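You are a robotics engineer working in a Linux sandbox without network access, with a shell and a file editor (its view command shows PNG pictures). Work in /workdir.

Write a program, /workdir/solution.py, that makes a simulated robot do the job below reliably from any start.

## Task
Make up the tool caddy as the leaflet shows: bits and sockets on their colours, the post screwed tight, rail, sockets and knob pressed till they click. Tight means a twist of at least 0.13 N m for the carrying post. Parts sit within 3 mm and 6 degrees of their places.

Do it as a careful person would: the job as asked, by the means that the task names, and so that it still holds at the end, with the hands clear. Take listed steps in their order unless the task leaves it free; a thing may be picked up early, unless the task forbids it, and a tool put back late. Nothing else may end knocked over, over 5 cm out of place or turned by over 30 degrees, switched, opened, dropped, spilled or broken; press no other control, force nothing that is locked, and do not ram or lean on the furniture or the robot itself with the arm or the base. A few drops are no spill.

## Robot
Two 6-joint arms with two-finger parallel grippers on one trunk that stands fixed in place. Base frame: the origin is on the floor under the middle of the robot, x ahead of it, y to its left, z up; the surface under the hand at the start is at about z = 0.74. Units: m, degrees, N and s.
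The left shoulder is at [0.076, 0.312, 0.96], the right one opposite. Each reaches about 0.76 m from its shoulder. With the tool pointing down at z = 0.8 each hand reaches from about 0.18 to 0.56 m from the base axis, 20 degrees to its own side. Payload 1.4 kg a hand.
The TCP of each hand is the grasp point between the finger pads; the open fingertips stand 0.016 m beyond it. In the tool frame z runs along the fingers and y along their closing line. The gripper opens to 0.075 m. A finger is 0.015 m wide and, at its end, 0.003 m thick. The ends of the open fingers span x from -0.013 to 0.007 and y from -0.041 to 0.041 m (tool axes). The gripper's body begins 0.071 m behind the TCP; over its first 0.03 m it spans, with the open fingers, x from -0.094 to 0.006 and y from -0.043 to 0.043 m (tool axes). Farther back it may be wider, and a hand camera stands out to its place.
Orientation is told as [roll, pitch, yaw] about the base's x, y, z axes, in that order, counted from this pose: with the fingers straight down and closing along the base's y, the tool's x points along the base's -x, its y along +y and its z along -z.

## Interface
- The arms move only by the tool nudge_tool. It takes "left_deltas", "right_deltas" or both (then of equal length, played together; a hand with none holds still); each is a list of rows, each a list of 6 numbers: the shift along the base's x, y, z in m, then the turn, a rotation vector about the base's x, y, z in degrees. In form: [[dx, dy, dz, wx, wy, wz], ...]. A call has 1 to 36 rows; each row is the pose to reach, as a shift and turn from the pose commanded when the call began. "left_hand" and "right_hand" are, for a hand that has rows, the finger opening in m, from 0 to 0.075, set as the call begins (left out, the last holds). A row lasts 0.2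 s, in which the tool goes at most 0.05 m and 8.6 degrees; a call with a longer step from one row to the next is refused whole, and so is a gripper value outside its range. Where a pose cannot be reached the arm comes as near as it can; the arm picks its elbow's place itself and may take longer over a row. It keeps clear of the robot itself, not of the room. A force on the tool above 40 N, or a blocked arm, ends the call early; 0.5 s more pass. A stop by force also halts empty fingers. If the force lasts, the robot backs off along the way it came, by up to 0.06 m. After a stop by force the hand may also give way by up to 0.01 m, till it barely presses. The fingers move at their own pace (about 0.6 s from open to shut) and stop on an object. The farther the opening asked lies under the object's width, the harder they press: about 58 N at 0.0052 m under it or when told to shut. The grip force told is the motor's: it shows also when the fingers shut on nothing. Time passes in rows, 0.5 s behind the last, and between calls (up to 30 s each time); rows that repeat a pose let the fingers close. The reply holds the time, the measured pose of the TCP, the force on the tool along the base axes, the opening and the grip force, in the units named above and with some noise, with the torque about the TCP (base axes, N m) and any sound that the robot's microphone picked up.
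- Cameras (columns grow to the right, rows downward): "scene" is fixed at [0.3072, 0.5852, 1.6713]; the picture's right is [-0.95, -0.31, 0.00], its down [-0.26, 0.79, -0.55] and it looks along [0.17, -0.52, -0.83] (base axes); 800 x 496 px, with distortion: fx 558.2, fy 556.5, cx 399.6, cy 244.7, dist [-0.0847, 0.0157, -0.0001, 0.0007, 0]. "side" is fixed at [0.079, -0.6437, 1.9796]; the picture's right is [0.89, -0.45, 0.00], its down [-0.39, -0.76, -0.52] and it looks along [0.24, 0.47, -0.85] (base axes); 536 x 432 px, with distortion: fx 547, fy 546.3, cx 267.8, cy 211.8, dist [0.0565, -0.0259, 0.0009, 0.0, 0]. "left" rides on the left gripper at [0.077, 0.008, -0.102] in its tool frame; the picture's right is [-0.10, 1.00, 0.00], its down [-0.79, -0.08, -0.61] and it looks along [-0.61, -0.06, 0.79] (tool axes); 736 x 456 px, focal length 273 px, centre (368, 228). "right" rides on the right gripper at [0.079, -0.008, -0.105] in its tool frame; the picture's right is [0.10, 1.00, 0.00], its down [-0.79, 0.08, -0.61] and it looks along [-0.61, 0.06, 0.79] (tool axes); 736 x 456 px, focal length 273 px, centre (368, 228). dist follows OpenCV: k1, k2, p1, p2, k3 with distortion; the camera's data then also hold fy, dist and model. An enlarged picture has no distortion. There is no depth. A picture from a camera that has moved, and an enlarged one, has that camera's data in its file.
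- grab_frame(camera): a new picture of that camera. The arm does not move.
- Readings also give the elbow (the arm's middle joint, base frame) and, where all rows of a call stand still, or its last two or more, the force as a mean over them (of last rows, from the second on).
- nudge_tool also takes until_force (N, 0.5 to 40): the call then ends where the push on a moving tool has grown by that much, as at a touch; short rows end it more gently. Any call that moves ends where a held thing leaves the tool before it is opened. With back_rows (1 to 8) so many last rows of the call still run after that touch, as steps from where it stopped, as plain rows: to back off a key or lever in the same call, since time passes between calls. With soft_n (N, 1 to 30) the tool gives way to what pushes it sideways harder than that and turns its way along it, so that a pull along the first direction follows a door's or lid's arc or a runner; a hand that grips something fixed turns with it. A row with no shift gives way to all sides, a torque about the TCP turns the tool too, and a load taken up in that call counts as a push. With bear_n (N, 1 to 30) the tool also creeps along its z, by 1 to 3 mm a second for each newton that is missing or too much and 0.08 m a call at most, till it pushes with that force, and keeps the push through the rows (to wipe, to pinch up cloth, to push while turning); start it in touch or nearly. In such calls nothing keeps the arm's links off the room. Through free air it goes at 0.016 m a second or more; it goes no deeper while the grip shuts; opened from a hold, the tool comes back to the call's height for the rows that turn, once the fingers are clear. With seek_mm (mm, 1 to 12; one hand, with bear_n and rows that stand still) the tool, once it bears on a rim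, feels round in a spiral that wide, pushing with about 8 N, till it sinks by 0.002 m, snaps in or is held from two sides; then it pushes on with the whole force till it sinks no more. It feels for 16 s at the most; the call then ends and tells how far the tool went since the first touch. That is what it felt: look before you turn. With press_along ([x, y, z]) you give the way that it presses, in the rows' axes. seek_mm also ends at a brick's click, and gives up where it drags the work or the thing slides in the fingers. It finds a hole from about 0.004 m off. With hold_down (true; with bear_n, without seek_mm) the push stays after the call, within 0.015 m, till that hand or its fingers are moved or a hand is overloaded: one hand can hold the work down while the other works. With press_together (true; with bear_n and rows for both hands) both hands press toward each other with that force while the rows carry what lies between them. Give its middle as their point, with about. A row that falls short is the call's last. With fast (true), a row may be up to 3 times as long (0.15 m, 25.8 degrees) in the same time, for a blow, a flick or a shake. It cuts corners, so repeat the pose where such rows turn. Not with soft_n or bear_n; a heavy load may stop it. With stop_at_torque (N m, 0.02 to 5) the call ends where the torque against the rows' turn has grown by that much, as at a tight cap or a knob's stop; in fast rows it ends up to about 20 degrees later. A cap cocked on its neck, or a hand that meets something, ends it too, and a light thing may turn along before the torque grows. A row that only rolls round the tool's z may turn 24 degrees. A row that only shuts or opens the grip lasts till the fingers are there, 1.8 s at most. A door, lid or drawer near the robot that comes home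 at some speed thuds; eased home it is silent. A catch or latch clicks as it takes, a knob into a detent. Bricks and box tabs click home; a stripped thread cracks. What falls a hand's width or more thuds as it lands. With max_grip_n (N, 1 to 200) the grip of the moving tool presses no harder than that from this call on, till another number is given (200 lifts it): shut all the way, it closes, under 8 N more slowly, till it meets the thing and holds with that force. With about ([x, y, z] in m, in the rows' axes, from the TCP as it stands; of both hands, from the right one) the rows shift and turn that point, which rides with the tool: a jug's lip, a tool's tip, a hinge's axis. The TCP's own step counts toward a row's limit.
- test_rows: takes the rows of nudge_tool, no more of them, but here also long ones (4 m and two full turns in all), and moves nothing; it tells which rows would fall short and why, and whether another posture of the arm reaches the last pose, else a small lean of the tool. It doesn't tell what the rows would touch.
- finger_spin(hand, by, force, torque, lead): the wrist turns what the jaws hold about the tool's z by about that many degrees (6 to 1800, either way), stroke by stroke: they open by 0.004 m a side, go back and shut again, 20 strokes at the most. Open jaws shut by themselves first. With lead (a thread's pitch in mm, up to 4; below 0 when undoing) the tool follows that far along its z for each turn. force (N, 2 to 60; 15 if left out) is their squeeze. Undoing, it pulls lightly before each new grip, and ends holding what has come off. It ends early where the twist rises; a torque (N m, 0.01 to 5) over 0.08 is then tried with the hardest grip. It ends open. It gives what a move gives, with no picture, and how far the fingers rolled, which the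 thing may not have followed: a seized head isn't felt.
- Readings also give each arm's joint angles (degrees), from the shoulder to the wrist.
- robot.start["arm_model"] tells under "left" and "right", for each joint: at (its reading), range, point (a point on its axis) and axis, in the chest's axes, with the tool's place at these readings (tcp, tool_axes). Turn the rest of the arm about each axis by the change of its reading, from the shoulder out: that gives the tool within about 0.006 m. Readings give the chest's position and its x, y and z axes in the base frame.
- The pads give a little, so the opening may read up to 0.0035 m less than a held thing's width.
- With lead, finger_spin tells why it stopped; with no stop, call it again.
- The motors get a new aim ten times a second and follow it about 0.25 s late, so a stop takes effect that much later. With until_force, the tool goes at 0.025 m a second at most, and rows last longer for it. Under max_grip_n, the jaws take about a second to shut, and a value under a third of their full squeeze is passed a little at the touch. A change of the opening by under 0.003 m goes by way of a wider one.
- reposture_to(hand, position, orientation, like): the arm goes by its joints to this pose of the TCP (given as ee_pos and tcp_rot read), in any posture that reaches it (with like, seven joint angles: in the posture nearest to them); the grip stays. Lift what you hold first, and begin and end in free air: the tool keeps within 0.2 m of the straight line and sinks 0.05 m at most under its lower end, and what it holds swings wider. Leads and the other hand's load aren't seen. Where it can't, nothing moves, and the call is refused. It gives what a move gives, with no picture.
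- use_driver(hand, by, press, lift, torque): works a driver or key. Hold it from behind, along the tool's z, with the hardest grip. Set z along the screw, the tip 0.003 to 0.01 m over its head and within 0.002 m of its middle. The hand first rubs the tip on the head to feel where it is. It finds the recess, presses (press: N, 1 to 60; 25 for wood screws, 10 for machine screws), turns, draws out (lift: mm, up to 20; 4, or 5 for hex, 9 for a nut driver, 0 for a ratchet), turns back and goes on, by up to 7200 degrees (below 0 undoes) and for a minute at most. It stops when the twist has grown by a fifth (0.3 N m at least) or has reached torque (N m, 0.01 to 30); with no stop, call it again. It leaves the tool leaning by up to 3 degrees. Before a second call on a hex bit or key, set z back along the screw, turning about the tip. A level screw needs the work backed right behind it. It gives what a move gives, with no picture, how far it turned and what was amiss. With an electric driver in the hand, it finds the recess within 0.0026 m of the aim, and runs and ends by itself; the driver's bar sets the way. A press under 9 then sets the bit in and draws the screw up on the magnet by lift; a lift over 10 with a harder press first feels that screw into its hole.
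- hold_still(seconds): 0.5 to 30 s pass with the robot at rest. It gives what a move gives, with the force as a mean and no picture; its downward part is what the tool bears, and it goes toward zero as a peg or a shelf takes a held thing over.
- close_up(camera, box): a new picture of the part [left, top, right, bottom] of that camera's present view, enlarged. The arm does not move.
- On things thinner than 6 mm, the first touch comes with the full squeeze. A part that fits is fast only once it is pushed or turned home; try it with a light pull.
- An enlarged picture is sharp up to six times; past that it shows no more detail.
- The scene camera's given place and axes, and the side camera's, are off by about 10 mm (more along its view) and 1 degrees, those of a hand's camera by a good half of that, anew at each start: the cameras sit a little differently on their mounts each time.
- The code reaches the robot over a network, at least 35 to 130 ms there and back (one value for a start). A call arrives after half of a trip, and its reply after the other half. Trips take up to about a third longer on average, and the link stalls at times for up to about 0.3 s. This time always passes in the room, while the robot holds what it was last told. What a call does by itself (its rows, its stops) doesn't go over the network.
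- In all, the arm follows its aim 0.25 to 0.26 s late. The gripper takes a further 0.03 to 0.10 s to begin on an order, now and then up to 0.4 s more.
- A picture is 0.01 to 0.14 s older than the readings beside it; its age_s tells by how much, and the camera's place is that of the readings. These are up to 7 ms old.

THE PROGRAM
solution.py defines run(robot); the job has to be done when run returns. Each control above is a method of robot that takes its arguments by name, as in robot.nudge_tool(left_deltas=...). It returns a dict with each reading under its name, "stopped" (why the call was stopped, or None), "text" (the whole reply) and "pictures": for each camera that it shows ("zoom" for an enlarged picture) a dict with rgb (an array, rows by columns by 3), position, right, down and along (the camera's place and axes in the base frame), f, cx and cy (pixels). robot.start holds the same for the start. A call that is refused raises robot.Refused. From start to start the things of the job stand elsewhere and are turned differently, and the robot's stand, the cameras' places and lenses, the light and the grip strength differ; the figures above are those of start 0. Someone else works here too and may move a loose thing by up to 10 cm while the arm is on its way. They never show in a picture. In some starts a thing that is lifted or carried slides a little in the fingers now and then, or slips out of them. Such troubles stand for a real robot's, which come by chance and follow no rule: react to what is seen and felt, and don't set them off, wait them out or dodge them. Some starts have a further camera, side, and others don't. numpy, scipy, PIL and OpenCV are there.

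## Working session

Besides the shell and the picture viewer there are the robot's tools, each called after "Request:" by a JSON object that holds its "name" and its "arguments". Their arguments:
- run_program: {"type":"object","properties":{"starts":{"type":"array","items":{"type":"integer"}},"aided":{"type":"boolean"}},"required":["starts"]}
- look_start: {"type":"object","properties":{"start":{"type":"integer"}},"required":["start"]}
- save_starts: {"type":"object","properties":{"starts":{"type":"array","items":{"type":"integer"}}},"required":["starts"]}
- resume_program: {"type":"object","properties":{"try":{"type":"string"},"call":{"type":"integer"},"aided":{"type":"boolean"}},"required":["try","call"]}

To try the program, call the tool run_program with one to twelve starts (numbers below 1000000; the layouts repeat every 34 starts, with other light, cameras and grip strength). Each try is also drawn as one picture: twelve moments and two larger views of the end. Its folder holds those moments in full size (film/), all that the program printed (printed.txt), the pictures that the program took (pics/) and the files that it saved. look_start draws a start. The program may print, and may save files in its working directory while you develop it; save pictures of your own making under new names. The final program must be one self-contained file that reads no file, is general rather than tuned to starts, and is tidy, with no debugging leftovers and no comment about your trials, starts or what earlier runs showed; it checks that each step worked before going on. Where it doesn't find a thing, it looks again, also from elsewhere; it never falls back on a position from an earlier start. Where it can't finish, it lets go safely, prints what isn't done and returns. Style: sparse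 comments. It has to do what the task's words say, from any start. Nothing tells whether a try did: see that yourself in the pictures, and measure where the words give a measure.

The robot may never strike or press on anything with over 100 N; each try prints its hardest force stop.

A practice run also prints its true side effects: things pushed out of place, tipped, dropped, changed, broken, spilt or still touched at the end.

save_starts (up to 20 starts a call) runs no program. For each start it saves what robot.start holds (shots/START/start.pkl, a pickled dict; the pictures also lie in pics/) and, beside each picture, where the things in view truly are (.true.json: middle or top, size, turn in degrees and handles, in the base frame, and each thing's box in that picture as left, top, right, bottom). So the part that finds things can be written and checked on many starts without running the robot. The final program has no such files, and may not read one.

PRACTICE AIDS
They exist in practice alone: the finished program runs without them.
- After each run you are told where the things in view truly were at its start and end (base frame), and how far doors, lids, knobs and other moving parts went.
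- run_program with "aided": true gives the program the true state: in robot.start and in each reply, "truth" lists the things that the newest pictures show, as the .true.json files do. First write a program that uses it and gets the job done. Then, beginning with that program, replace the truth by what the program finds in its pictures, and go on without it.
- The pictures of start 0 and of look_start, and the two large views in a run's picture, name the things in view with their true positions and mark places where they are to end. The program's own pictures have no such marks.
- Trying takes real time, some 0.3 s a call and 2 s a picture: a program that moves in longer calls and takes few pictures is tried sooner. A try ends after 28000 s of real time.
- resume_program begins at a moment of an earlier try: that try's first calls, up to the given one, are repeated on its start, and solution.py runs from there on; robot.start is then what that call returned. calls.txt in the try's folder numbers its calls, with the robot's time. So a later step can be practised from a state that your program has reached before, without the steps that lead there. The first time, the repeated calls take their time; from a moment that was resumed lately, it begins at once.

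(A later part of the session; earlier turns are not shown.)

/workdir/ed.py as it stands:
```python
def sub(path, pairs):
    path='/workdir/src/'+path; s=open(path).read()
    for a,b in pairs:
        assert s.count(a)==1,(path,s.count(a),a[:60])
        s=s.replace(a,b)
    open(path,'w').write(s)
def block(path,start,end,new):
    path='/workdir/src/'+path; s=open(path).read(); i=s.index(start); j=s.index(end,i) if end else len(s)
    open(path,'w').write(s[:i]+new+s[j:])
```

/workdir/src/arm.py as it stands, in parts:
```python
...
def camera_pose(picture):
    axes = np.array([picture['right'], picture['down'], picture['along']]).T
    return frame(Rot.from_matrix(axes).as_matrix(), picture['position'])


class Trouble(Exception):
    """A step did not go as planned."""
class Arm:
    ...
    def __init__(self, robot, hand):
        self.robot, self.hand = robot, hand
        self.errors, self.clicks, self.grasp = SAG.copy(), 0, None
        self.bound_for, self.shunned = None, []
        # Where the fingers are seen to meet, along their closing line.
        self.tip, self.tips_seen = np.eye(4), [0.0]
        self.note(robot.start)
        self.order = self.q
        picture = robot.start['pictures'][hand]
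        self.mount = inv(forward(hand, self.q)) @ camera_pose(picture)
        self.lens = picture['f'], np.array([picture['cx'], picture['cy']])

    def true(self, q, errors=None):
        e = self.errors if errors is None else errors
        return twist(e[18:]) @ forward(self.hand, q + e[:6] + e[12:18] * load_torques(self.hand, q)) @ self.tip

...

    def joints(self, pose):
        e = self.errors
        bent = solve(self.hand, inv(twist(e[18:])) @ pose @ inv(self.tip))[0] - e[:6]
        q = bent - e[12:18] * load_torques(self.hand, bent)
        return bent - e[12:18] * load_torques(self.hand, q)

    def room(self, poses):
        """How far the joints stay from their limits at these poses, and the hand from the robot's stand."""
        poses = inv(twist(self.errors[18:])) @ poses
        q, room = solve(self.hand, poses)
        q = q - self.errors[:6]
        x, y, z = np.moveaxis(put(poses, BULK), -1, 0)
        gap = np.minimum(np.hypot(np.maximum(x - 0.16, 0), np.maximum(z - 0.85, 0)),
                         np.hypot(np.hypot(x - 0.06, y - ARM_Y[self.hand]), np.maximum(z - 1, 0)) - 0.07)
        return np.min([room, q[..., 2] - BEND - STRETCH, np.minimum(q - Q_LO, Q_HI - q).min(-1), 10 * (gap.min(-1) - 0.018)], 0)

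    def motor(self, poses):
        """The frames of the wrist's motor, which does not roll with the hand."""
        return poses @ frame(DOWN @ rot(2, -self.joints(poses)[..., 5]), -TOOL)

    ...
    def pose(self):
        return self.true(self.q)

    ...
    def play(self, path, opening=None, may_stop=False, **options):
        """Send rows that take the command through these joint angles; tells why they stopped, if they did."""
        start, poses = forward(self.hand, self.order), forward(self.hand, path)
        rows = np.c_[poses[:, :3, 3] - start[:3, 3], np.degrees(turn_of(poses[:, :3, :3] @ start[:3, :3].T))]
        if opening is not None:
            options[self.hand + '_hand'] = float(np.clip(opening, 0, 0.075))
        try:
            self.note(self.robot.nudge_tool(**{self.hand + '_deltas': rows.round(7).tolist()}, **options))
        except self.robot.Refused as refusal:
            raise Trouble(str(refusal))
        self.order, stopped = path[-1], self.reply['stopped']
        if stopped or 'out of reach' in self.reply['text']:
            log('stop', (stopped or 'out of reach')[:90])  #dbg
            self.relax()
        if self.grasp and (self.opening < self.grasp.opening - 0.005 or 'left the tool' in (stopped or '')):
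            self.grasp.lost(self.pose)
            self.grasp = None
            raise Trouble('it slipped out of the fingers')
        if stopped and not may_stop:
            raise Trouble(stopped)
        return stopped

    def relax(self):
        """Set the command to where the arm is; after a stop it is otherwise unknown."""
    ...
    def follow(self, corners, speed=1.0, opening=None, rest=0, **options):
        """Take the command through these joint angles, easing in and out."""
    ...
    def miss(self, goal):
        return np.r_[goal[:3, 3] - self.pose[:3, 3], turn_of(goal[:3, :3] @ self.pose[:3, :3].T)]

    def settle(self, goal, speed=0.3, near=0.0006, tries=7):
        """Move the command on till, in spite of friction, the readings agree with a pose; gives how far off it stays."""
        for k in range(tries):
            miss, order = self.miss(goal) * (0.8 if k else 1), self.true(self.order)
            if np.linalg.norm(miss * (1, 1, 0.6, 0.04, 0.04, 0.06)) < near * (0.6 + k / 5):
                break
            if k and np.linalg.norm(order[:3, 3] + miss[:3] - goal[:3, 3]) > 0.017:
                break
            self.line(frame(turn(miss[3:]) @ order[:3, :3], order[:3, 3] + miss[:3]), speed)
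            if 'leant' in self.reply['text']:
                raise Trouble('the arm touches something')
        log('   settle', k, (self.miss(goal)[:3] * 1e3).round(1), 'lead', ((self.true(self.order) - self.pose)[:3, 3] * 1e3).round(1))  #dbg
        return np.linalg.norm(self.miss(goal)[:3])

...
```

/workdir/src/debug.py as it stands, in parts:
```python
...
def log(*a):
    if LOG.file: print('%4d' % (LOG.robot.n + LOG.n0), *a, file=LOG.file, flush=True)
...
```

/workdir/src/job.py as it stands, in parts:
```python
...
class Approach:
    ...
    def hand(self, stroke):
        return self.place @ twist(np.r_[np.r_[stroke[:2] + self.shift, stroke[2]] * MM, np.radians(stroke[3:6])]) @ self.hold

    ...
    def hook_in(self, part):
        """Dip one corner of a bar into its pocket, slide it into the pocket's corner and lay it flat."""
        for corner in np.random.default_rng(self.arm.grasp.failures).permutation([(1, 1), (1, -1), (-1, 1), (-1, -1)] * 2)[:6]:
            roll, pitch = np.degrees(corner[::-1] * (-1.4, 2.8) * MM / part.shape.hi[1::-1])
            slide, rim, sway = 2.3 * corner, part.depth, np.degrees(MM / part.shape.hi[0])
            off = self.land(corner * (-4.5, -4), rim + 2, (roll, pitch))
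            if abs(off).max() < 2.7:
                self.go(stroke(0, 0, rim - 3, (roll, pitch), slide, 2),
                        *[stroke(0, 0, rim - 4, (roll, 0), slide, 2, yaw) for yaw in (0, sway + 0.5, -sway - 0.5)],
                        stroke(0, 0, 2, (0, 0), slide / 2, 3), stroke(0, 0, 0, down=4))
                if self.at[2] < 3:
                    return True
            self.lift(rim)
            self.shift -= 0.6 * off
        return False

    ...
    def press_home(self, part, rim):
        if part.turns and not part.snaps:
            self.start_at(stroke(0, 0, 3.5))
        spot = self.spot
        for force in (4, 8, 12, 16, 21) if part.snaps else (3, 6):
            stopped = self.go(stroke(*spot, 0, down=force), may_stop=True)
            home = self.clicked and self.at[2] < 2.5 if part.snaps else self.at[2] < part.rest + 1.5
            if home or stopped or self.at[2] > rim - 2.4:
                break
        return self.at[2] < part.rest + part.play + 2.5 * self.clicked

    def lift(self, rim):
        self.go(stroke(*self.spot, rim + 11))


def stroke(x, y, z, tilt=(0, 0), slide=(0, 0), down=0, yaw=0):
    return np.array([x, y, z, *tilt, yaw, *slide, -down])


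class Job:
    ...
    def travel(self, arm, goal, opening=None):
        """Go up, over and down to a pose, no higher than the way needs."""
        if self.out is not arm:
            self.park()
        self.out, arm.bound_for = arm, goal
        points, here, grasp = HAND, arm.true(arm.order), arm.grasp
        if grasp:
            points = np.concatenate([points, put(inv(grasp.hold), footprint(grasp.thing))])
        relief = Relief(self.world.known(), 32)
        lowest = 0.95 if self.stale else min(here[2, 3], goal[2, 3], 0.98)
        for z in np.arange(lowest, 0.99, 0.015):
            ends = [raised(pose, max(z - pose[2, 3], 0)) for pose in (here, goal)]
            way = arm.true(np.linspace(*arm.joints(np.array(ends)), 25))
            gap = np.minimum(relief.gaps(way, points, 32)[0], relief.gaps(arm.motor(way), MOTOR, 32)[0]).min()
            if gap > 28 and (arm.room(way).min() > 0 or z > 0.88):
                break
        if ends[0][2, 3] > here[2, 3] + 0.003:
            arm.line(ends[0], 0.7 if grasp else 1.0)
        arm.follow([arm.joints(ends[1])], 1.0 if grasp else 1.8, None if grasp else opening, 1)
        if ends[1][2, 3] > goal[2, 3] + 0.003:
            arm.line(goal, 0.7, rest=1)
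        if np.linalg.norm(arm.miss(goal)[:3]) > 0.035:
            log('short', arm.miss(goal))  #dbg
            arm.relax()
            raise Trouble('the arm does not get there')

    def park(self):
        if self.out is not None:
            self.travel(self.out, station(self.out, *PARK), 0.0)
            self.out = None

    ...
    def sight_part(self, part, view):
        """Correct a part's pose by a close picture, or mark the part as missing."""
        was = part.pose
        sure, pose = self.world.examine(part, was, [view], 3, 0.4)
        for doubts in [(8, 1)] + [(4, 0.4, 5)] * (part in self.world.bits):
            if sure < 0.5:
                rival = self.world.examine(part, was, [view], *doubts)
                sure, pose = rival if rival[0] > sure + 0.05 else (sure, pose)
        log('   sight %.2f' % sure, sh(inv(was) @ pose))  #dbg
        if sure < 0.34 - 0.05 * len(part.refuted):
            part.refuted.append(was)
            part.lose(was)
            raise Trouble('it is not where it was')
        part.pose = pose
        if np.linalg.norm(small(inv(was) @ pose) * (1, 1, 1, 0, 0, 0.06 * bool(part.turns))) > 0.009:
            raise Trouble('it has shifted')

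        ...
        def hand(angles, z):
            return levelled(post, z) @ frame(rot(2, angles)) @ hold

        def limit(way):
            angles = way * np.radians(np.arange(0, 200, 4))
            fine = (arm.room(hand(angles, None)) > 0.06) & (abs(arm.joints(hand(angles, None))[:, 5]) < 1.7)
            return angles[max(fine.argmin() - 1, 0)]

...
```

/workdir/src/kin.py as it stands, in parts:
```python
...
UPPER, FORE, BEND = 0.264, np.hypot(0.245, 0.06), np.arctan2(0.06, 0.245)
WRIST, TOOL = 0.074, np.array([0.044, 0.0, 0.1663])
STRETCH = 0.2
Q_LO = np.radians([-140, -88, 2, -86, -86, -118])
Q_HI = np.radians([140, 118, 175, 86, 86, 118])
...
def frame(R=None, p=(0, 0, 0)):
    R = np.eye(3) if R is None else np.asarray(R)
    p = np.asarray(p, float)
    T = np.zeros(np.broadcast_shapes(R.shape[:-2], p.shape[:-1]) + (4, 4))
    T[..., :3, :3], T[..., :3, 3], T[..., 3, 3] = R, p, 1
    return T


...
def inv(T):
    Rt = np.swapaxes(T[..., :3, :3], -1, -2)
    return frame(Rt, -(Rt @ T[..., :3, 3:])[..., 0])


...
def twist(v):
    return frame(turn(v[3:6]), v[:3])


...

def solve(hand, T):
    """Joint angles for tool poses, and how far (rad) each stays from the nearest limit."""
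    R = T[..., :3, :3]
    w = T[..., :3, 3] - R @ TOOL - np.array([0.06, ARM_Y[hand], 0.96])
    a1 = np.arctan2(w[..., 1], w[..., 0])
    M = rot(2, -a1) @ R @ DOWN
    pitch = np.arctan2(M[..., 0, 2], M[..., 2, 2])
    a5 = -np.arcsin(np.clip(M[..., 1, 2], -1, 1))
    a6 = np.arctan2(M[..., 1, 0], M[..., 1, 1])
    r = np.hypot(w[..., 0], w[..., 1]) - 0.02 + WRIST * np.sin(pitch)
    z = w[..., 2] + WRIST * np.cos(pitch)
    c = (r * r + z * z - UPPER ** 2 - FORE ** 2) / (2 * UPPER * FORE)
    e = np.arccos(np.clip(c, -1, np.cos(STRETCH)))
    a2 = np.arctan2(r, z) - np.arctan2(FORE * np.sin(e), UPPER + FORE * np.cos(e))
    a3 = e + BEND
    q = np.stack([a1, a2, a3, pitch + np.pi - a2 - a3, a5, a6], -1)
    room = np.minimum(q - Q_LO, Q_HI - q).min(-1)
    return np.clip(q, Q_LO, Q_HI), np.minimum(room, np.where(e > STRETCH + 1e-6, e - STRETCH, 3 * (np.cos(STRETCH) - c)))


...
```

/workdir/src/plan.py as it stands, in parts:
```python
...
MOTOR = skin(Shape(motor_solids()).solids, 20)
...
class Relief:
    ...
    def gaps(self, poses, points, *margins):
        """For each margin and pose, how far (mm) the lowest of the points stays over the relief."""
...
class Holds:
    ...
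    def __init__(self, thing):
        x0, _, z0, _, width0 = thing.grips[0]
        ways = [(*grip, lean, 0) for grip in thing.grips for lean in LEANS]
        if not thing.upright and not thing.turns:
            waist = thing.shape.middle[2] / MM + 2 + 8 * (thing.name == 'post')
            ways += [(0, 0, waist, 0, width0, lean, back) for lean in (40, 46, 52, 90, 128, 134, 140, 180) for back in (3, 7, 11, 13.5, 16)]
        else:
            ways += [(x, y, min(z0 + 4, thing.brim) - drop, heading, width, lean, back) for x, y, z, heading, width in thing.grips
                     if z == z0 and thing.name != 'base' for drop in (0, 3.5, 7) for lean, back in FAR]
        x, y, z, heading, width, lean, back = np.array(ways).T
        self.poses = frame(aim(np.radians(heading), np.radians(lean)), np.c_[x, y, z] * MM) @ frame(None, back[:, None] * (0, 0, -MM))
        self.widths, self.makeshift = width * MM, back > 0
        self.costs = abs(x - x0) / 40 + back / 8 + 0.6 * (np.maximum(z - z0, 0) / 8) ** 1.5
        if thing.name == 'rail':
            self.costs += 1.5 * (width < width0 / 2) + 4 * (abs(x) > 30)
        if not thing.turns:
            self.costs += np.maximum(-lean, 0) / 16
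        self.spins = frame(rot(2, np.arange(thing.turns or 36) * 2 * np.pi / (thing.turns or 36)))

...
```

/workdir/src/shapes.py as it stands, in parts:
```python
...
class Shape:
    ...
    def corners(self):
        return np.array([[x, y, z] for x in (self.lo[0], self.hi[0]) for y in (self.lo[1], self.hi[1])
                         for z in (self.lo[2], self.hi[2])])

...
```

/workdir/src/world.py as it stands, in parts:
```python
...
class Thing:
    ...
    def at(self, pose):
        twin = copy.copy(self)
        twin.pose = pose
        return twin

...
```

```bash
cd /workdir && cat src/world.py; cat src/calib.py
```

```text
import copy
import cv2
import numpy as np
from scipy.optimize import linear_sum_assignment
from kin import *
from vision import *
from calib import *
from debug import *

AREA = np.array([[0.1, -0.8], [1.0, 0.8]])
HOLES = np.array([(x, y, 0) for x in (-54, -18, 18, 54) for y in (-22.5, 22.5)]) * MM
POST_FLANK = [(z, 9) for z in (24, 32, 40, 48, 56)] + [(z, 11.3) for z in (66, 75, 84)]


class Thing:
    """Turns tells how many ways round it looks the same about its z; 0 for a turned body."""

    def __init__(self, name, solids, keys=(), turns=1, grips=()):
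        self.name, self.shape, self.keys, self.turns = name, Shape(solids), [NAMES.index(k) for k in keys], turns
        self.brim = BRIMS.get(name, self.shape.hi[2] / MM) - 3
        self.pose, self.grips, self.held, self.fitted = None, grips, False, False

    def at(self, pose):
        twin = copy.copy(self)
        twin.pose = pose
        return twin

    @property
    def middle(self):
        return put(self.pose, self.shape.middle)

    @property
    def upright(self):
        return self.pose[2, 2] > 0.94

    def rests(self, fallen):
        """The ways it can lie on a level floor."""
        tilts = [0] + ([np.pi / 2, np.pi] if fallen else []) + ([-np.pi / 2] if fallen and self.turns else [])
        tilts += [np.radians(55), np.radians(125)] if fallen and self.name == 'knob' else []
        for tilt in tilts:
            R = rot(0, tilt)
            yaws = np.arange(0, 360 / max(self.turns, 1), 3 if self.turns else 12) if self.turns or 0 < tilt < 3 else [0]
            yield frame(rot(2, np.radians(yaws)) @ R, (0, 0, -(self.shape.ends @ R[2]).min()))


class Part(Thing):
    """Its seat is given on the base. It stands depth mm over the seat when it misses, and rest mm, give or take play, when it is in.
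    Bias allows for the give of the fingers, along the hand's heading."""

    def __init__(self, name, solids, keys, turns, grips, seat, depth, snaps=False, carrier=None, rest=0, play=3, bias=0):
        super().__init__(name, solids, keys, turns, grips)
        self.seat, self.depth, self.rest = frame(None, np.add(seat, (0, 0, DECK)) * MM), depth, rest
        self.snaps, self.carrier, self.bias, self.play = snaps, carrier, bias, 1.5 if snaps else play
        self.fast = self.handled = False
        self.last, self.origin, self.searches, self.refuted = None, None, 0, []

    def lose(self, pose):
        self.pose, self.last, self.searches, self.fitted, self.held = None, pose, 0, False, False


def in_range(points):
    x, y = points[..., 0], points[..., 1]
    return (x > 0.19) & (abs(y) < 0.72) & (np.hypot(x - 0.06, abs(y) - 0.3) < 0.8)


def cells(step):
    return np.stack(np.meshgrid(*(np.arange(a, b, step) for a, b in AREA.T), indexing='ij'), -1)


def mosaic(views, z, step):
    """The table as seen from straight above."""
    xy = cells(step)
    points, total, weight = np.dstack([xy, np.full(xy.shape[:2], z)]), 0, 1e-9
    for view in views:
        uv = view.project(points)
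        w = (view.sees(uv) * ((view.eye[2] - z) / ((points - view.eye) ** 2).sum(-1)) ** 4)[..., None]
        total, weight = total + w * view.sample(uv), weight + w
    return total / weight


def oblong(tone, step, half, band, yaws, sides=4, zone=1):
    """Where the tone best steps down across all the sides of an oblong: merit, x, y, yaw."""
    n = int((np.hypot(*half) + 1.5 * band) / step)
    u = np.stack(np.meshgrid(*[np.arange(-n, n + 1) * step] * 2, indexing='ij'), -1)
    best = (-1,)
    for yaw in np.radians(yaws):
        local, merit = u @ rot(2, yaw)[:2, :2], zone
        for axis, sign in ((0, -1), (1, -1), (1, 1), (0, 1))[:sides]:
            out = sign * local[..., axis] - half[axis]
            kernel = -np.sign(out) * (abs(out) < band) * (abs(local[..., 1 - axis]) < half[1 - axis])
            contrast = cv2.filter2D(tone.astype(np.float32), -1, (2 * kernel / abs(kernel).sum()).astype(np.float32))
            merit = merit * np.tanh(np.maximum(contrast, 0.01)) ** (1 / sides)
        at = np.unravel_index(merit.argmax(), merit.shape)
        best = max(best, (merit.max(), *(AREA[0] + step * np.array(at)), yaw))
    return best


def agreed(points, colour, views, most):
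    """Those of the points, some way apart, at which most views show the paint."""
    hits, seen = np.zeros((2, len(points)))
    for view in views if len(points) else ():
        uv = view.project(points)[None]
        hits += view.sees(uv)[0] * likeness(view.sample(uv), colour)[0]
        seen += view.sees(uv)[0]
    kept = []
    for point in points[np.argsort(-hits / (seen + 1.5))]:
        if len(kept) < most and all(np.linalg.norm(point - other) > 0.008 for other in kept):
            kept.append(point)
    return kept


class World:
    def __init__(self):
        self.base = Thing('base', base_solids(), ('yellow', 'green'), grips=BASE_GRIPS)
        self.block, self.leaflet = Thing('block', block_solids(), turns=2), Thing('leaflet', leaflet_solids())
        self.trays = [Thing('tray', tray_solids()) for _ in range(2)]
        spots = ('yellow', 'orange', 'green')
        self.level = Part('level', level_solids(), ('amber', 'lime'), 2, across((0, -12, 12, -24, 24, -31, 31), 0, (20, 25, 31), 16), (LEVEL_X, POST_Y, 0), 7)
        self.driver = Part('driver', driver_solids(), ('mint',), 1, DRIVER_GRIPS, (0, DRIVER_Y, 0), 12)
        self.post = Part('post', post_solids(), (), 0, around([80], 22.6), (0, POST_Y, 0), 11, rest=4.5)
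        self.knob = Part('knob', knob_solids(), ('brick',), 0, around((23, 31), 38), (0, POST_Y, 90), 10, True, self.post)
        self.rail = Part('rail', rail_solids(), spots, 1, RAIL_GRIPS, (0, RAIL_Y, 0), 8, True)
        self.holder = Part('holder', holder_solids(), spots, 1, across((0, -20, 20, -40, 40), 0, (20, 25, 31), 24), (0, HOLDER_Y, 0), 7)
        self.sockets = [Part(c + ' socket', socket_solids(c), (c,), 0, around((21, 27, 32), 2 * SOCKET_R[c]), (x, RAIL_Y, 10), 9, True, self.rail, bias=-0.7)
                        for c, x in SOCKET_X.items()]
        self.bits = [Part(c + ' bit', bit_solids(c), (c,), 0, around([36], 9.3), (x, HOLDER_Y, 4), 16, False, self.holder, play=7)
                     for c, x in BIT_X.items()]
        self.parts = [self.level, self.driver, self.post, self.knob, self.rail, *self.sockets, self.holder, *self.bits]
        self.things = [self.base, self.block, self.leaflet, *self.trays, *self.parts]
        self.table = None

    def known(self, *without):
        return [t for t in self.things if t.pose is not None and not t.held and t not in without]

    def bodies(self, *without):
        return [(t.shape, t.pose) for t in self.known(self.leaflet, *without)]

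    def move_base(self, pose):
        for part in self.parts:
            if part.fitted:
                part.pose = pose @ inv(self.base.pose) @ part.pose
        self.base.pose = pose

    def floor(self, points):
        """The height of what a loose thing would lie on there."""
        z = np.full(len(points), TABLE)
        for thing, top in zip((*self.trays, self.block, self.base, self.rail, self.holder), (4, 4, 17, DECK, DECK + 10, DECK + 20)):
            if thing.pose is not None and (thing.fitted or thing not in self.parts):
                z[(abs(put(inv(thing.pose), points)[:, :2]) < thing.shape.hi[:2]).all(1)] = TABLE + top * MM
        return z

    def best_views(self, thing, pose, views, most=4):
        ranked, others = [], self.bodies(thing)
        points = put(pose, thing.shape.middle + 0.4 * (thing.shape.corners() - thing.shape.middle))
        for view in views:
            uv = view.project(points)
            seen, reach = view.sees(uv), np.linalg.norm(points - view.eye, axis=1)
            if seen.any():
                seen &= view.cast(others, view.rays(uv))[0] > reach
                ranked.append((seen.mean() ** 2 * view.f ** 0.5 / reach.mean(), view))
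        return [view for merit, view in sorted(ranked, key=lambda r: -r[0])[:most] if merit > 0]

    def examine(self, thing, pose, views, doubt=4.0, tilt=1.0, lean=0.0):
        """Fit a thing near a pose; gives how sure the fit is, and the pose."""
        views = self.best_views(thing, pose, views)
        standing = pose[2, 2] > 0.94
        spread = [doubt, doubt, 1.5 * tilt] if standing else [doubt] * 3
        spread += [tilt, tilt, 0.8 * doubt] if thing.turns else [0.3 * tilt + lean] * 2 + [0] if standing else [2 * doubt] * 2 + [0]
        found = fit(views, thing.shape, pose, spread, self.bodies(thing), count=140 if thing.turns else 70)
        paint = 0.7 if thing is self.post else colour_score(views, thing.shape, found.pose[None])[0] if views else 0
        return found.support ** 2 * paint ** 0.5, found.pose

    def fit_base(self, view, about=None):
        """The base in one view. Its edges and dots fit in wrong places too, so a weak fit is tried against rivals."""
        base = self.base

        def attempt(pose, doubt):
            others = [(t.shape, pose @ inv(base.pose) @ t.pose if t.fitted else t.pose) for t in self.known(base, self.leaflet)]
            return fit([view], base.shape, pose, [doubt, doubt, 1.2, 0.3, 0.3, doubt / 3], others, about, 200)

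        def worth(found):
            moved = np.linalg.norm((found.pose - base.pose)[:2, 3]) > 0.012
            return found.support - 5 / (found.count + 1) + 0.5 * colour_score([view], base.shape, found.pose[None])[0] - 0.06 * moved

        found = attempt(base.pose, 3)
        if found.support < 0.85:
            log('   base first %.2f' % found.support)  #dbg
            merit, guess = guess_base(view, base, [0])
            rivals = [base.pose @ flat(x * MM, y * MM, 0, 0) for x in (-22, -11, -4, 4, 11, 22) for y in (-10, -3, 3, 10)] + [guess] * int(merit > 0.3)
            found = max([found] + [attempt(pose, 4) for pose in rivals], key=worth)
        return found

    def fit_held(self, view, part, hold):
        """A part in the fingers, where it may have slid down or swung round."""
        pad, others = frame(None, (0, 0, 0.008)), self.bodies()

        def attempt(shift, drop, swing, spread):
            pose = raised(view.tool @ pad @ frame(rot(1, np.radians(swing)), (shift * MM, 0, 0)) @ inv(hold @ pad), -drop * MM)
            return fit([view], part.shape, pose, np.multiply(spread, [1] * 5 + [bool(part.turns)]), others, (hold @ pad)[:3, 3])

        def worth(found):
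            moved = small(inv(view.tool @ pad) @ found.pose @ hold @ pad)
            strain = 7 * np.linalg.norm(moved[:3]) + (0.08 if part.turns else 0.3) * np.linalg.norm(moved[3:])
            return found.support - 10 / (found.count + 1) + 0.3 * colour_score([view], part.shape, found.pose[None])[0] - strain

        found = attempt(0, 0, 0, [1.5, 0.6, 1.2, 0.4, 1.5, 0.5])
        if found.support < 0.82:
            log('   held first %.2f' % found.support)  #dbg
            swings = (0, -10, 10, -22, 22, -36, 36, -52, 52) if part.turns else (0, -8, 8, -20, 20)
            starts = [(0, drop, swing) for drop in (0, 7, 14, 21) for swing in swings] + [(x, z, 0) for x in (-3, 0, 3) for z in (-3, 0, 3)]
            found = max([found] + [attempt(*start, [2, 0.6, 2, 0.4, 3, 0.5]) for start in starts], key=worth)
        return found

    def guesses(self, thing, views, fallen):
        """Poses that would put one of the thing's paints on a patch of that paint."""
        points, _, colours = thing.shape.patches()
        poses = [np.zeros((0, 4, 4))]
        for rest in thing.rests(fallen):
            for key in thing.keys:
                own = points[colours == key]
                anchors = [(x * MM, 0, 0.02) for x in (-92, -78, -60, -3)] if thing is self.driver else [own.mean(0)]
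                spots = put(rest, np.array(anchors)).swapaxes(0, 1)
                height = spots[0, 0, 2]
                found = [np.zeros((0, 3))]
                for view in views:
                    uv = view.spots(key)
                    found.append(view.ground(uv, self.floor(view.ground(uv, TABLE + 0.01 + height)) + height))
                found = np.concatenate(found)
                found = found[in_range(found)]
                for shape, pose in self.bodies(thing, self.base, *self.trays):
                    found = found[shape.distance(put(inv(pose), found)) > 0.002]
                found = agreed(found, key, views, 8 if len(rest) > 1 else 60)
                poses += [frame(None, place - spot) @ rest for place in found for spot in spots]
        return np.concatenate(poses)

    def post_guesses(self, fallen):
        poses, last = [], self.post.last
        for rest in list(self.post.rests(fallen and last is not None))[:2]:
            xy = cells(0.003 if len(rest) == 1 else 0.006).reshape(-1, 2)
            xy = xy[in_range(xy)]
            if len(rest) > 1:
                xy = xy[np.linalg.norm(xy - last[:2, 3], axis=1) < 0.18]
            places = np.c_[xy, self.floor(np.c_[xy, xy[:, 0] * 0 + TABLE])]
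            poses.append((frame(None, places)[:, None] @ rest).reshape(-1, 4, 4))
        return np.concatenate(poses)

    def find(self, thing, views, fallen=False):
        """Look for a thing all over the table; gives how sure the best find is, and its pose."""
        if thing is self.post:
            poses = self.post_guesses(fallen)
            merit = edge_score(views, POST_FLANK, poses)
        else:
            poses = self.guesses(thing, views, fallen)
            merit = colour_score(views, thing.shape, poses) if len(poses) else np.zeros(0)
        marks = put(poses, np.array([thing.shape.middle, thing.shape.middle + [0, 0, 0.02]] + [[0.02, 0, 0]] * (thing.turns > 0)))
        top, tries = merit.max(initial=0), []
        while len(tries) < 5 + 3 * fallen + 3 * (thing is self.driver) and merit.max(initial=0) > max(0.5 * top, 0.05):
            k = merit.argmax()
            tries.append((poses[k], (merit[k] / top) ** 0.3))
            merit[np.linalg.norm(marks - marks[k], axis=-1).max(1) < 0.012] = 0
        if thing.handled:
            seat = self.base.pose @ thing.seat
            tries += [(pose, 1) for pose in (thing.origin, seat, raised(seat, thing.depth * MM / 2), raised(seat, thing.depth * MM))]
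        best = (0, None)
        for pose, weight in tries:
            sure, pose = self.examine(thing, pose, views)
            sure *= weight * 0.7 ** sum(np.linalg.norm((pose - other)[:3, 3]) < 0.012 for other in thing.refuted[1:])
            sure *= 1 if pose[2, 2] > 0.94 else 0.8
            if thing.last is not None:
                sure *= np.interp(np.linalg.norm((pose - thing.last)[:2, 3]), (0.13, 0.3), (1, 0.5))
            if sure > best[0] and not self.overlaps(thing, pose):
                best = sure, pose
        return best

    def overlaps(self, thing, pose):
        points = put(pose, thing.shape.patches()[0])
        return any((shape.distance(put(inv(at), points)) < -0.0025).mean() > 0.1 for shape, at in self.bodies(thing, *self.mates(thing)))

    def mates(self, part):
        """The things that a part may stand in."""
        return [part.carrier] * part.handled + [self.block] * (part in self.bits)

    def map_table(self, views):
        """The bare wood, the trays, the bit block and the leaflet."""
        step = 0.004
        picture = mosaic(views, TABLE + 0.008, step)
        warmth = 5 * (picture[..., 0] - picture[..., 2]) / (picture.sum(-1) + 1)
        places = np.dstack([cells(step), np.full(warmth.shape, TABLE)]).reshape(-1, 3)
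        self.table = warmth > 0.3
        for thing in (*self.trays, self.block):
            thing.pose = None

        def cold():
            taken = (self.floor(places).reshape(warmth.shape) > TABLE) | (picture.sum(-1) < 5)
            return -np.where(taken, np.median(warmth[self.table]), warmth)

        def within(middle, half):
            return (abs(cells(step) - middle) < half).all(-1)

        for tray in self.trays:
            merit, x, y, yaw = oblong(cold(), step, (0.128, 0.118), 0.014, range(-16, 17, 4), 4, within((0.55, 0), (0.22, 0.5)))
            log('tray %.2f' % merit)  #dbg
            if merit > 0.15:
                tray.pose = fit(views, tray.shape, flat(x, y, TABLE, yaw), [4, 4, 0, 0, 0, 1.5], count=60).pose
        merit, x, y, yaw = oblong(cold(), step, (0.03, 0.22), 0.035, range(-20, 21, 4), 3, within((0.8, 0), (0.22, 0.36)))
        log('leaflet %.2f' % merit)  #dbg
        self.leaflet.pose = flat(x, y, TABLE, yaw) @ frame(None, (-0.03, 0, 0)) if merit > 0.12 else None
        in_tray = abs(self.floor(places) - TABLE - 0.004).reshape(warmth.shape) < MM
        merit, x, y, yaw = oblong(warmth * in_tray, step, (0.07, 0.037), 0.01, range(0, 180, 6))
        log('block %.2f' % merit)  #dbg
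        if merit > 0.2:
            self.block.pose = self.examine(self.block, flat(x, y, TABLE + 0.004, yaw), views, tilt=0.1)[1]

    def find_bits(self, bits, views):
        """Tell which bit stands in which hole of the block."""
        poses = flat(*self.block.pose[:2, 3], TABLE + 0.004, yaw_of(self.block.pose)) @ frame(None, HOLES)
        views = self.best_views(self.block, self.block.pose, views, 6)
        merit = np.array([colour_score(views, bit.shape, poses) for bit in bits])
        log('bits', merit.max(1).round(2), np.sort(merit, 1)[:, -2].round(2))  #dbg
        for i, k in zip(*linear_sum_assignment(-np.log(merit + 0.05))):
            if merit[i, k] > 0.1 and all(np.linalg.norm((poses[k] - other)[:3, 3]) > 0.008 for other in bits[i].refuted[1:]):
                bits[i].pose = poses[k]

    def take_stock(self, views):
        """Find all that is loose; a thing that these views miss is left where it was last seen."""
        loose = [part for part in (self.holder, self.rail, self.driver, self.level, self.knob, *self.sockets, self.post, *self.bits)
                 if not part.fitted and not part.held]
        before = [part.pose for part in loose]
        for part in loose:
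            part.pose = None
        self.map_table(views)
        bits = [bit for bit in self.bits if not bit.handled]
        if bits and self.block.pose is not None:
            self.find_bits(bits, views)
        for part, was in zip(loose, before):
            if part.pose is None:
                sure, pose = self.find(part, views, part.handled or part.searches > 0)
                part.pose = pose if sure > 0.2 else was
                log('found', part.name, '%.2f' % sure, '' if pose is None else pose[:3, 2:].T.round(3).ravel())  #dbg
            part.searches += part.pose is None
            part.fitted = part.handled and self.at_seat(part, part.pose)
        if self.leaflet.pose is not None:
            points = np.concatenate([put(inv(self.leaflet.pose) @ thing.pose, thing.shape.corners()) for thing in self.known(self.leaflet)])
            overlap = points[abs(points[:, 1]) < 0.24, 0].max(initial=-1) + 0.02
            self.leaflet.pose = self.leaflet.pose @ frame(None, (np.clip(overlap, 0, 0.08), 0, 0))

    def at_seat(self, part, pose):
        if pose is None:
            return False
        off = inv(self.base.pose @ part.seat) @ pose
        turned = abs(wrap(yaw_of(off) * part.turns)) / max(part.turns, 1)
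        slack = 1.5 * (part in self.bits)
        return np.hypot(*off[:2, 3]) / MM < 4 + slack and -7 < off[2, 3] / MM < 3 + slack + part.rest and off[2, 2] > np.cos(0.1) and turned < 0.1
import numpy as np
from kin import *
from vision import *

DOUBT = np.r_[np.radians([1, 1, 1, 2.5, 2.5, 2.5]), 0.005, 0.005, 0.012, np.radians([0.5, 0.5, 0.5]),
              np.radians([0.01, 0.03, 0.03, 0.3, 0.6, 0.01]), 0.002, 0.002, 0.003, np.radians([0.2, 0.2, 0.2])]
DOTS = np.array([0, -0.087, DECK * MM])


def calibrate(arms, sightings, base):
    """Fit the arms' errors and the base's place to (view, fit of the base) pairs; gives the base's pose."""
    arms, pivot = list(arms), frame(None, DOTS)
    doubt, mean = np.r_[np.tile(DOUBT, len(arms)), 0.1, 0.1, 1], np.r_[np.tile(SAG, len(arms)), 0, 0, 0]
    x = np.r_[np.concatenate([arm.errors for arm in arms]), 0, 0, 0]
    for _ in range(8):
        weight, pull = np.diag(doubt ** -2.0), (mean - x) / doubt ** 2
        for i, arm in enumerate(arms):
            own = [(view, seen) for view, seen in sightings if view.arm is arm]
            if not own:
                continue
            q, seen_at = np.array([view.q for view, _ in own]), np.array([seen.pose for _, seen in own]) @ pivot

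            def miss(y):
                return small(inv(seen_at) @ inv(arm.camera(q, y[:24])) @ base @ flat(y[24], y[25], 0, y[26]) @ pivot)

            index = np.r_[24 * i + np.arange(24), len(x) - 3 + np.arange(3)]
            r = miss(x[index])
            J = np.stack([miss(x[index] + step) - r for step in np.eye(27) * 1e-6], -1) / 1e-6
            scatter = np.linalg.inv(np.array([seen.weight for _, seen in own]) / 6 + np.eye(6))
            trust = np.linalg.inv(scatter + J[..., :6] @ np.swapaxes(J[..., :6], 1, 2) * np.radians(0.06) ** 2)
            surprise = np.einsum('ni,nij,nj->n', r, trust, r)
            trust /= 1 + surprise[:, None, None] / max(12, np.median(surprise))
            weight[np.ix_(index, index)] += np.einsum('nia,nij,njb->ab', J, trust, J)
            pull[index] -= np.einsum('nia,nij,nj->a', J, trust, r)
        x += np.linalg.solve(weight, pull)
    for i, arm in enumerate(arms):
        arm.errors = x[24 * i:24 * i + 24]
    return base @ flat(x[-3], x[-2], 0, x[-1])


def guess_base(view, base, heights=(-0.02, -0.007, 0.007, 0.02)):
    """The base's pose as this one view has it, and how well its colours agree."""
    turns = rot(2, np.radians(np.arange(0, 360, 3)))
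    poses = [frame(turns, view.ground(uv, TABLE + DOTS[2] + dz)) @ frame(None, -DOTS - (BIT_X[NAMES[key]] * MM, 0, 0))
             for key in base.keys for uv in view.spots(key)[:4] for dz in heights]
    if not poses:
        return 0, None
    poses = np.concatenate(poses)
    merit = colour_score([view], base.shape, poses)
    return merit.max(), poses[merit.argmax()]


def sight_base(view, base, pose, spread):
    found = fit([view], base.shape, pose, spread, pivot=DOTS)
    found.pose = inv(view.pose) @ found.pose
    return [(view, found)] if found.support > 0.7 and found.count > 120 else []


def postures_showing(arm, points, farthest):
    """Postures high over the table from which the hand's camera shows the points well."""
    rng, n = np.random.default_rng(0), 30000
    poses = frame(aim(rng.uniform(-3.1, 3.1, n), rng.uniform(-0.4, 0.7, n), rng.uniform(-0.4, 0.4, n)),
                  np.c_[points.mean(0)[:2] + rng.uniform(-1, 1, (n, 2)) * (0.25, farthest - 0.13), rng.uniform(0.91, 0.97, n)])
    q, room = solve(arm.hand, poses)
    x, inward = poses[:, 0, 3], -poses[:, 1, 3] * np.sign(ARM_Y[arm.hand])
    q = q[(room > 0.12) & (x > 0.22) & (x < 0.6) & (inward < 0.15) & (inward > -0.5)]
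    cameras = arm.camera(q)
    marks = put(inv(cameras), points)
    u, v = np.moveaxis(marks[..., :2] / marks[..., 2:], -1, 0)
    reach = np.linalg.norm(marks, axis=2).mean(1)
    shown = ((marks[..., 2] > 0.05) & (v > -0.72) & (v < 0.3 * abs(u) - 0.2) & (abs(u) < 1.1)).all(1)
    return q[shown & (reach < farthest) & (cameras[:, 2, 3] - TABLE > np.clip(0.66 * reach, 0.21, 0.28))][:300]


def varied_postures(arm, points, count):
    """Postures that show the points from near by and from different sides."""
    q = postures_showing(arm, points, 0.38)
    sight = arm.camera(q)[:, :3, 3] - points.mean(0)
    reach, novelty, chosen = np.linalg.norm(sight, axis=1), np.full(len(q), 0.2), []
    for _ in range(min(count, len(q))):
        chosen.append((novelty / reach ** 2).argmax())
        novelty = np.minimum(novelty, np.linalg.norm(sight - sight[chosen[-1]], axis=1))
    return sorted(q[chosen], key=lambda q: q[5] - q[0])


def telling_postures(arm, base, count):
    """Postures that show the base well and together tell most about the arm's errors."""
    q = postures_showing(arm, put(base, np.array([(-80, -87, DECK), (80, -87, DECK), (-106, 0, DECK), (106, 0, DECK)]) * MM), 0.58)
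    if not len(q):
        return []
    seen = inv(arm.camera(q)) @ base
    noise = np.repeat([0.002, 0.007], 3) * np.linalg.norm(seen[:, :3, 3], axis=1)[:, None]
    changes = [arm.camera(q, arm.errors + step) for step in np.diag(DOUBT) * 1e-3]
    changes += [twist(step) @ arm.camera(q) for step in np.eye(6)[[0, 1, 5]] * 1e-3]
    J = np.stack([small(inv(base) @ moved @ seen) / noise * 1e3 for moved in changes], -1)
    gain, known, chosen = np.swapaxes(J, 1, 2) @ J, np.eye(27), []
    for _ in range(min(count, len(q))):
        chosen.append(np.linalg.slogdet(known + gain)[1].argmax())
        known = known + gain[chosen[-1]]
        gain[chosen[-1]] = 0
    return sorted(q[chosen], key=lambda q: q[5] - q[0])
```

```bash
cd /workdir && cat > e1.py <<'EOF'
from ed import *
sub('kin.py', [
("def solve(hand, T):\n    \"\"\"Joint angles for tool poses, and how far (rad) each stays from the nearest limit.\"\"\"",
 "def solve(hand, T, stretch):\n    \"\"\"Joint angles for tool poses, the elbow bent by stretch at least, and how far (rad) they stay from the limits.\"\"\""),
("np.clip(c, -1, np.cos(STRETCH))", "np.clip(c, -1, np.cos(stretch))"),
("np.where(e > STRETCH + 1e-6, e - STRETCH, 3 * (np.cos(STRETCH) - c))", "np.where(e > stretch + 1e-6, e - stretch, 3 * (np.cos(stretch) - c))"),
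("STRETCH = 0.2\n", "STRETCHED, EASY = 0.2, 0.45\n"),
])
sub('arm.py', [
("        self.bound_for, self.shunned = None, []\n", "        self.bound_for, self.shunned, self.stretch = None, [], STRETCHED\n"),
("    def joints(self, pose):\n        e = self.errors\n        bent = solve(self.hand, inv(twist(e[18:])) @ pose @ inv(self.tip))[0] - e[:6]",
 "    def joints(self, pose, stretch=0):\n        e = self.errors\n        bent = solve(self.hand, inv(twist(e[18:])) @ pose @ inv(self.tip), np.maximum(stretch, self.stretch))[0] - e[:6]"),
("q, room = solve(self.hand, poses)", "q, room = solve(self.hand, poses, self.stretch)"),
("q[..., 2] - BEND - STRETCH,", "q[..., 2] - BEND - self.stretch,"),
("""            log('stop', (stopped or 'out of reach')[:90])  #dbg
""", """            log('stop', (stopped or 'out of reach')[:90])  #dbg
            if stopped and not may_stop and path[:, 2].min() + 0.05 < self.q[2] < BEND + EASY:
                self.stretch = max(self.stretch, self.q[2] - BEND + 0.03)
                log('stretch', self.stretch)  #dbg
"""),
("    def motor(self, poses):", """    def column(self, pose, z):
        \"\"\"Joint angles from a pose up to a height, with the elbow eased on the way.\"\"\"
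        rises = np.linspace(0, max(z - pose[2, 3], 0), 7)
        return self.joints(frame(None, rises[:, None] * (0, 0, 1)) @ pose, np.interp(rises, (0, 0.04), (0, EASY)))

    def motor(self, poses):"""),
])
sub('calib.py', [
("q, room = solve(arm.hand, poses)", "q, room = solve(arm.hand, poses, EASY)"),
])
block('job.py', "        for z in np.arange(lowest, 0.99, 0.015):", "    def park(self):", """        for z in np.arange(lowest, 0.99, 0.015):
            up, down = arm.column(here, z), arm.column(goal, z)[::-1]
            way = arm.true(np.linspace(up[-1], down[0], 25))
            gap = np.minimum(relief.gaps(way, points, 32)[0], relief.gaps(arm.motor(way), MOTOR, 32)[0]).min()
            if gap > 28 and (arm.room(way).min() > 0 or z > 0.88):
                break
        if z > here[2, 3] + 0.003:
            arm.follow(up[1:], 0.7 if grasp else 1.0)
        arm.follow(down[:1], 1.0 if grasp else 1.8, None if grasp else opening, 1)
        arm.expect(down[0])
        if z > goal[2, 3] + 0.003:
            arm.follow(down[1:], 0.7, rest=1)
            arm.expect(down[-1])

""")
sub('arm.py', [
("    def settle(self, goal,", """    def expect(self, q):
        if np.linalg.norm(self.miss(self.true(q))[:3]) > 0.035:
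            log('short', self.miss(self.true(q)))  #dbg
            self.relax()
            raise Trouble('the arm does not get there')

    def settle(self, goal,"""),
])
sub('plan.py', [("self.costs += 1.5 * (width < width0 / 2) + 4 * (abs(x) > 30)", "self.costs += 1.5 * (width < width0 / 2) + 4 * (abs(x) > 20) + 4 * (abs(x) > 30)")])
sub('world.py', [("self.holder, play=7)", "self.holder, play=10)")])
sub('job.py', [("if sure < 0.34 - 0.05 * len(part.refuted):", "if sure < 0.22 - 0.03 * len(part.refuted):")])
block('job.py', "        for corner in np.random.default_rng(", "            slide, rim, sway =", """        corners = np.random.default_rng(self.arm.grasp.failures).permutation([(1, 1), (1, -1), (-1, 1), (-1, -1)])
        tilts = np.degrees(corners[:, ::-1] * (-1.4, 2.8) * MM / part.shape.hi[1::-1])
        reachable = np.flatnonzero([self.arm.room(self.hand(stroke(0, 0, part.depth, tilt))) > 0 for tilt in tilts])
        if not len(reachable):
            reachable, tilts = np.arange(4), tilts / 2
        for k in np.resize(reachable, 6):
            corner, (roll, pitch) = corners[k], tilts[k]
""")
sub('job.py', [("self.shift -= 0.6 * off", "self.shift -= 0.6 * np.clip(off, -3.5, 3.5)"),
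("""        return self.at[2] < part.rest + part.play + 2.5 * self.clicked
""", """        home = self.at[2] < part.rest + part.play + 2.5 * self.clicked
        if home and part.snaps and not self.clicked and self.arm.grasp.failures < 2:
            self.lift(part.depth)
            raise Trouble('it does not click')
        return home
""")])
EOF
python3 e1.py; grep -n "STRETCH\b\|solve(" src/*.py *.py | grep -v "^solution" | head -30; sed -n 1,40p t13.py; cat ed.py
```

```text
src/arm.py:60:        bent = solve(self.hand, inv(twist(e[18:])) @ pose @ inv(self.tip), np.maximum(stretch, self.stretch))[0] - e[:6]
src/arm.py:67:        q, room = solve(self.hand, poses, self.stretch)
src/calib.py:35:        x += np.linalg.solve(weight, pull)
src/calib.py:64:    q, room = solve(arm.hand, poses, EASY)
src/kin.py:97:def solve(hand, T, stretch):
src/kin.py:131:    return q + J.T @ np.linalg.solve(J @ J.T + 0.02 * np.eye(3), reply[hand + '_ee_pos'] - forward(hand, q)[:3, 3])
src/vision.py:43:        self.q = solve(arm.hand, camera_pose(picture) @ inv(arm.mount))[0]
src/vision.py:197:        steps = steps + np.linalg.solve(weight + np.diag(spread ** -2.0), pull[..., None])[..., 0]
ana.py:6:    q=read_joints(r,h); J=jac(h,q)[:3]; return q+J.T@np.linalg.solve(J@J.T+.02*np.eye(3),r[h+'_ee_pos']-forward(h,q)[:3,3])
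ana.py:8:    L=load(d); C=read_pose(L[0][3],h); last=solve(h,C)[0]
ana.py:14:        q=qof(r,h); qc=solve(h,C)[0]; F=r.get(h+'_mean force',r[h+'_wrist_force'])
cal0.py:66:        print(o['n'],o['h'][0],'%.2f %d %.2f'%(o['v'],o['ok'].sum(),o['rms']),np.degrees(o['q']).round(),((Tt[:3,3]-o['T'][:3,3])*1e3).round(1),np.degrees(turn_of(o['T'][:3,:3].T@Tt[:3,:3])).round(1),np.degrees(solve(o['h'],Tt)[0]-o['q']).round(1), ((forward(o['h'],o['q'])-o['T'])[:3,3]*1e3).round(1))
cal1.py:10:    for o in O: o['qq']=solve(h,o['T'])[0]; o['X']=inv(o['T'])@o['C']; o['g']=grav(h,o['qq'])
cal1.py:12:    for o in O: o['qq']=solve(h,o['C']@inv(X0))[0]
cal3.py:13:    for o in O: o['qq']=solve(h,o['T'])[0]; o['X']=inv(o['T'])@o['C']; o['g']=grav(h,o['qq'])
cal3.py:15:    for o in O: o['qq']=solve(h,o['C']@inv(X0))[0]
cal3.py:31:            Tt=inv(twist(x[19:25]))@B@o['Cb']@inv(X0@twist(x[6:12])); d=solve(h,Tt)[0]-(o['qq']+x[:6]+x[13:19]*o['g'])
cal4.py:10:    X0,x=CAL[h]; q=solve(h,C@inv(X0))[0]; return twist(x[18:24])@forward(h,q+x[:6]+x[12:18]*grav(h,q))
dev.py:60:    X=np.linalg.solve(A,b); return X,[ (proj(p,p['C'],X)-[u,v]).round(1) for p,u,v in obs]
e1.py:3:("def solve(hand, T):\n    \"\"\"Joint angles for tool poses, and how far (rad) each stays from the nearest limit.\"\"\"",
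e1.py:4: "def solve(hand, T, stretch):\n    \"\"\"Joint angles for tool poses, the elbow bent by stretch at least, and how far (rad) they stay from the limits.\"\"\""),
e1.py:5:("np.clip(c, -1, np.cos(STRETCH))", "np.clip(c, -1, np.cos(stretch))"),
e1.py:6:("np.where(e > STRETCH + 1e-6, e - STRETCH, 3 * (np.cos(STRETCH) - c))", "np.where(e > stretch + 1e-6, e - stretch, 3 * (np.cos(stretch) - c))"),
e1.py:7:("STRETCH = 0.2\n", "STRETCHED, EASY = 0.2, 0.45\n"),
e1.py:11:("    def joints(self, pose):\n        e = self.errors\n        bent = solve(self.hand, inv(twist(e[18:])) @ pose @ inv(self.tip))[0] - e[:6]",
e1.py:12: "    def joints(self, pose, stretch=0):\n        e = self.errors\n        bent = solve(self.hand, inv(twist(e[18:])) @ pose @ inv(self.tip), np.maximum(stretch, self.stretch))[0] - e[:6]"),
e1.py:13:("q, room = solve(self.hand, poses)", "q, room = solve(self.hand, poses, self.stretch)"),
e1.py:14:("q[..., 2] - BEND - STRETCH,", "q[..., 2] - BEND - self.stretch,"),
e1.py:29:("q, room = solve(arm.hand, poses)", "q, room = solve(arm.hand, poses, EASY)"),
fr.py:14:                o0=solve(h,C[h])[0]; o=solve(h,P)[0]; q=read_joints(r,h)
# planner dry run on a surveyed world
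from bench import *
def lean(T): return np.degrees(np.arccos(min(1,-T[2,2])))
def say(st): return '%s%.1f/%d%s'%(st.arm.hand[0],st.merit,lean(st.grasp),'' if st.final else '>')
def first_ck(dr): return min(glob.glob(dr+'/ck_*.pkl'),key=lambda f:int(f.split('_')[-1][:-4]))
def dry(dr):
    J=offjob(first_ck(dr)); W,arms=J.world,J.arms; t0=time.time(); st,bl=plan_drag(W,arms); o='%s(%d)'%(dr[-3:],int(dr.split('start')[-1])%34)
    if st:
        o+=' drag %s %s'%((st.target-W.base.pose)[:2,3].round(2),say(st))
        for b in bl:
            s2=plan_step(W,b,arms,Relief([W.base.at(p) for p in between(W.base.pose,st.target,4)])); o+=' '+b.name[:3]+(say(s2) if s2 else 'NONE')
            if s2: b.pose=s2.target
        W.move_base(st.target)
    o+=' |'
    for t in W.parts:
        if t.pose is None: o+=' '+t.name[:3]+':LOST'; t.pose=W.base.pose@t.seat; t.fitted=True; continue
        r=min(np.hypot(t.middle[0]-.06,t.middle[1]-y) for y in (.3,-.3)); p=''
        for k in range(4):
            st=plan_step(W,t,arms)
            if st is None: p+='NONE(%.3f)'%r; break
            p+=say(st); t.pose=st.target
            if st.final: break
        if not(st and k==0 and st.merit>-3): o+=' '+t.name[:3]+':'+p
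        t.pose=W.base.pose@t.seat; t.fitted=True
        if t is W.post: s2=plan_screw(W,arms); o+=' screw:'+(say(s2) if s2 else 'NONE')
    print(o,'%.0fs'%(time.time()-t0),flush=True)
if __name__=='__main__':
    for dr in sys.argv[1:]: dry(dr)
def sub(path, pairs):
    path='/workdir/src/'+path; s=open(path).read()
    for a,b in pairs:
        assert s.count(a)==1,(path,s.count(a),a[:60])
        s=s.replace(a,b)
    open(path,'w').write(s)
def block(path,start,end,new):
    path='/workdir/src/'+path; s=open(path).read(); i=s.index(start); j=s.index(end,i) if end else len(s)
    open(path,'w').write(s[:i]+new+s[j:])
```

```bash
cd /workdir && python3 - <<'EOF'
from ed import *
sub('vision.py', [("camera_pose(picture) @ inv(arm.mount))[0]", "camera_pose(picture) @ inv(arm.mount), 0)[0]")])
EOF
cat bench.py | head -60; ls runs | tail -40; nproc
```

```text
# python3 bench.py [-p] dirs... : run take_stock offline on the survey pictures
from ov import *
import world as wm, debug
from t6 import topdown, TN
def survey_of(dr):
    ck=min(glob.glob(dr+'/ck_*.pkl'),key=lambda f:int(f.split('_')[-1][:-4])); n=int(ck.split('_')[-1][:-4]); L=loadp(dr); J=offjob(ck)
    V=[getview(J,L,e[0]) for e in L[1:] if e[0]<=n and 'path' in e[3]]
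    return J,V,truth(int(dr.split('start')[-1])%34)
def err(t,T):
    n=TN.get(t.name,t.name.replace(' ',' ringed '))
    if n not in T or t.pose is None: return None
    return np.linalg.norm(t.middle[:2]-T[n]['centre'][:2])*1e3
if __name__=='__main__':
    ims=[]; pics='-p' in sys.argv
    for dr in [a for a in sys.argv[1:] if a[0]!='-']:
        J,V,T=survey_of(dr); W=World(); W.base.pose=J.world.base.pose; S={}; t0=time.time()
        wm.log=lambda *a:S.__setitem__(a[1],a[2]) if a[0]=='found' else S.setdefault('m',[]).append(a[0][0]+a[0][-3:]) if a[0][:4]!='bits' else None
        W.take_stock(V); o=''
        for t in (W.holder,W.rail,W.driver,W.level,W.knob,*W.sockets,W.post):
            e=err(t,T); o+=' %s%s%s'%(t.name[:2],S.get(t.name,'')[1:],'!' if t.pose is None else '' if e is None else '(%.0f)'%e)
        eb=[err(b,T) for b in W.bits]
        print(dr[-3:],''.join(S['m']),o,'bits',max(99 if e is None else round(e) for e in eb),'%.0fs'%(time.time()-t0),flush=True)
        if pics: im=topdown(W,V); cv2.putText(im,dr[-3:],(5,20),0,.7,(255,255,255),2); ims.append(im[20:400,40:700])
    if pics:
        while len(ims)%2: ims.append(ims[0]*0)
        cv2.imwrite('o.png',np.vstack([np.hstack(ims[i:i+2]) for i in range(0,len(ims),2)]))
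027_start106
027_start107
027_start108
027_start109
028_start102
028_start103
028_start104
028_start105
028_start106
028_start108
029_start102
029_start105
030_start102
031_start102
032_start110
032_start111
032_start112
032_start113
032_start114
032_start115
032_start116
032_start117
032_start118
032_start119
032_start120
032_start121
033_start122
033_start123
033_start124
033_start125
033_start126
033_start127
033_start128
033_start129
033_start130
033_start131
033_start132
033_start133
034_start124
035_start124
2
```

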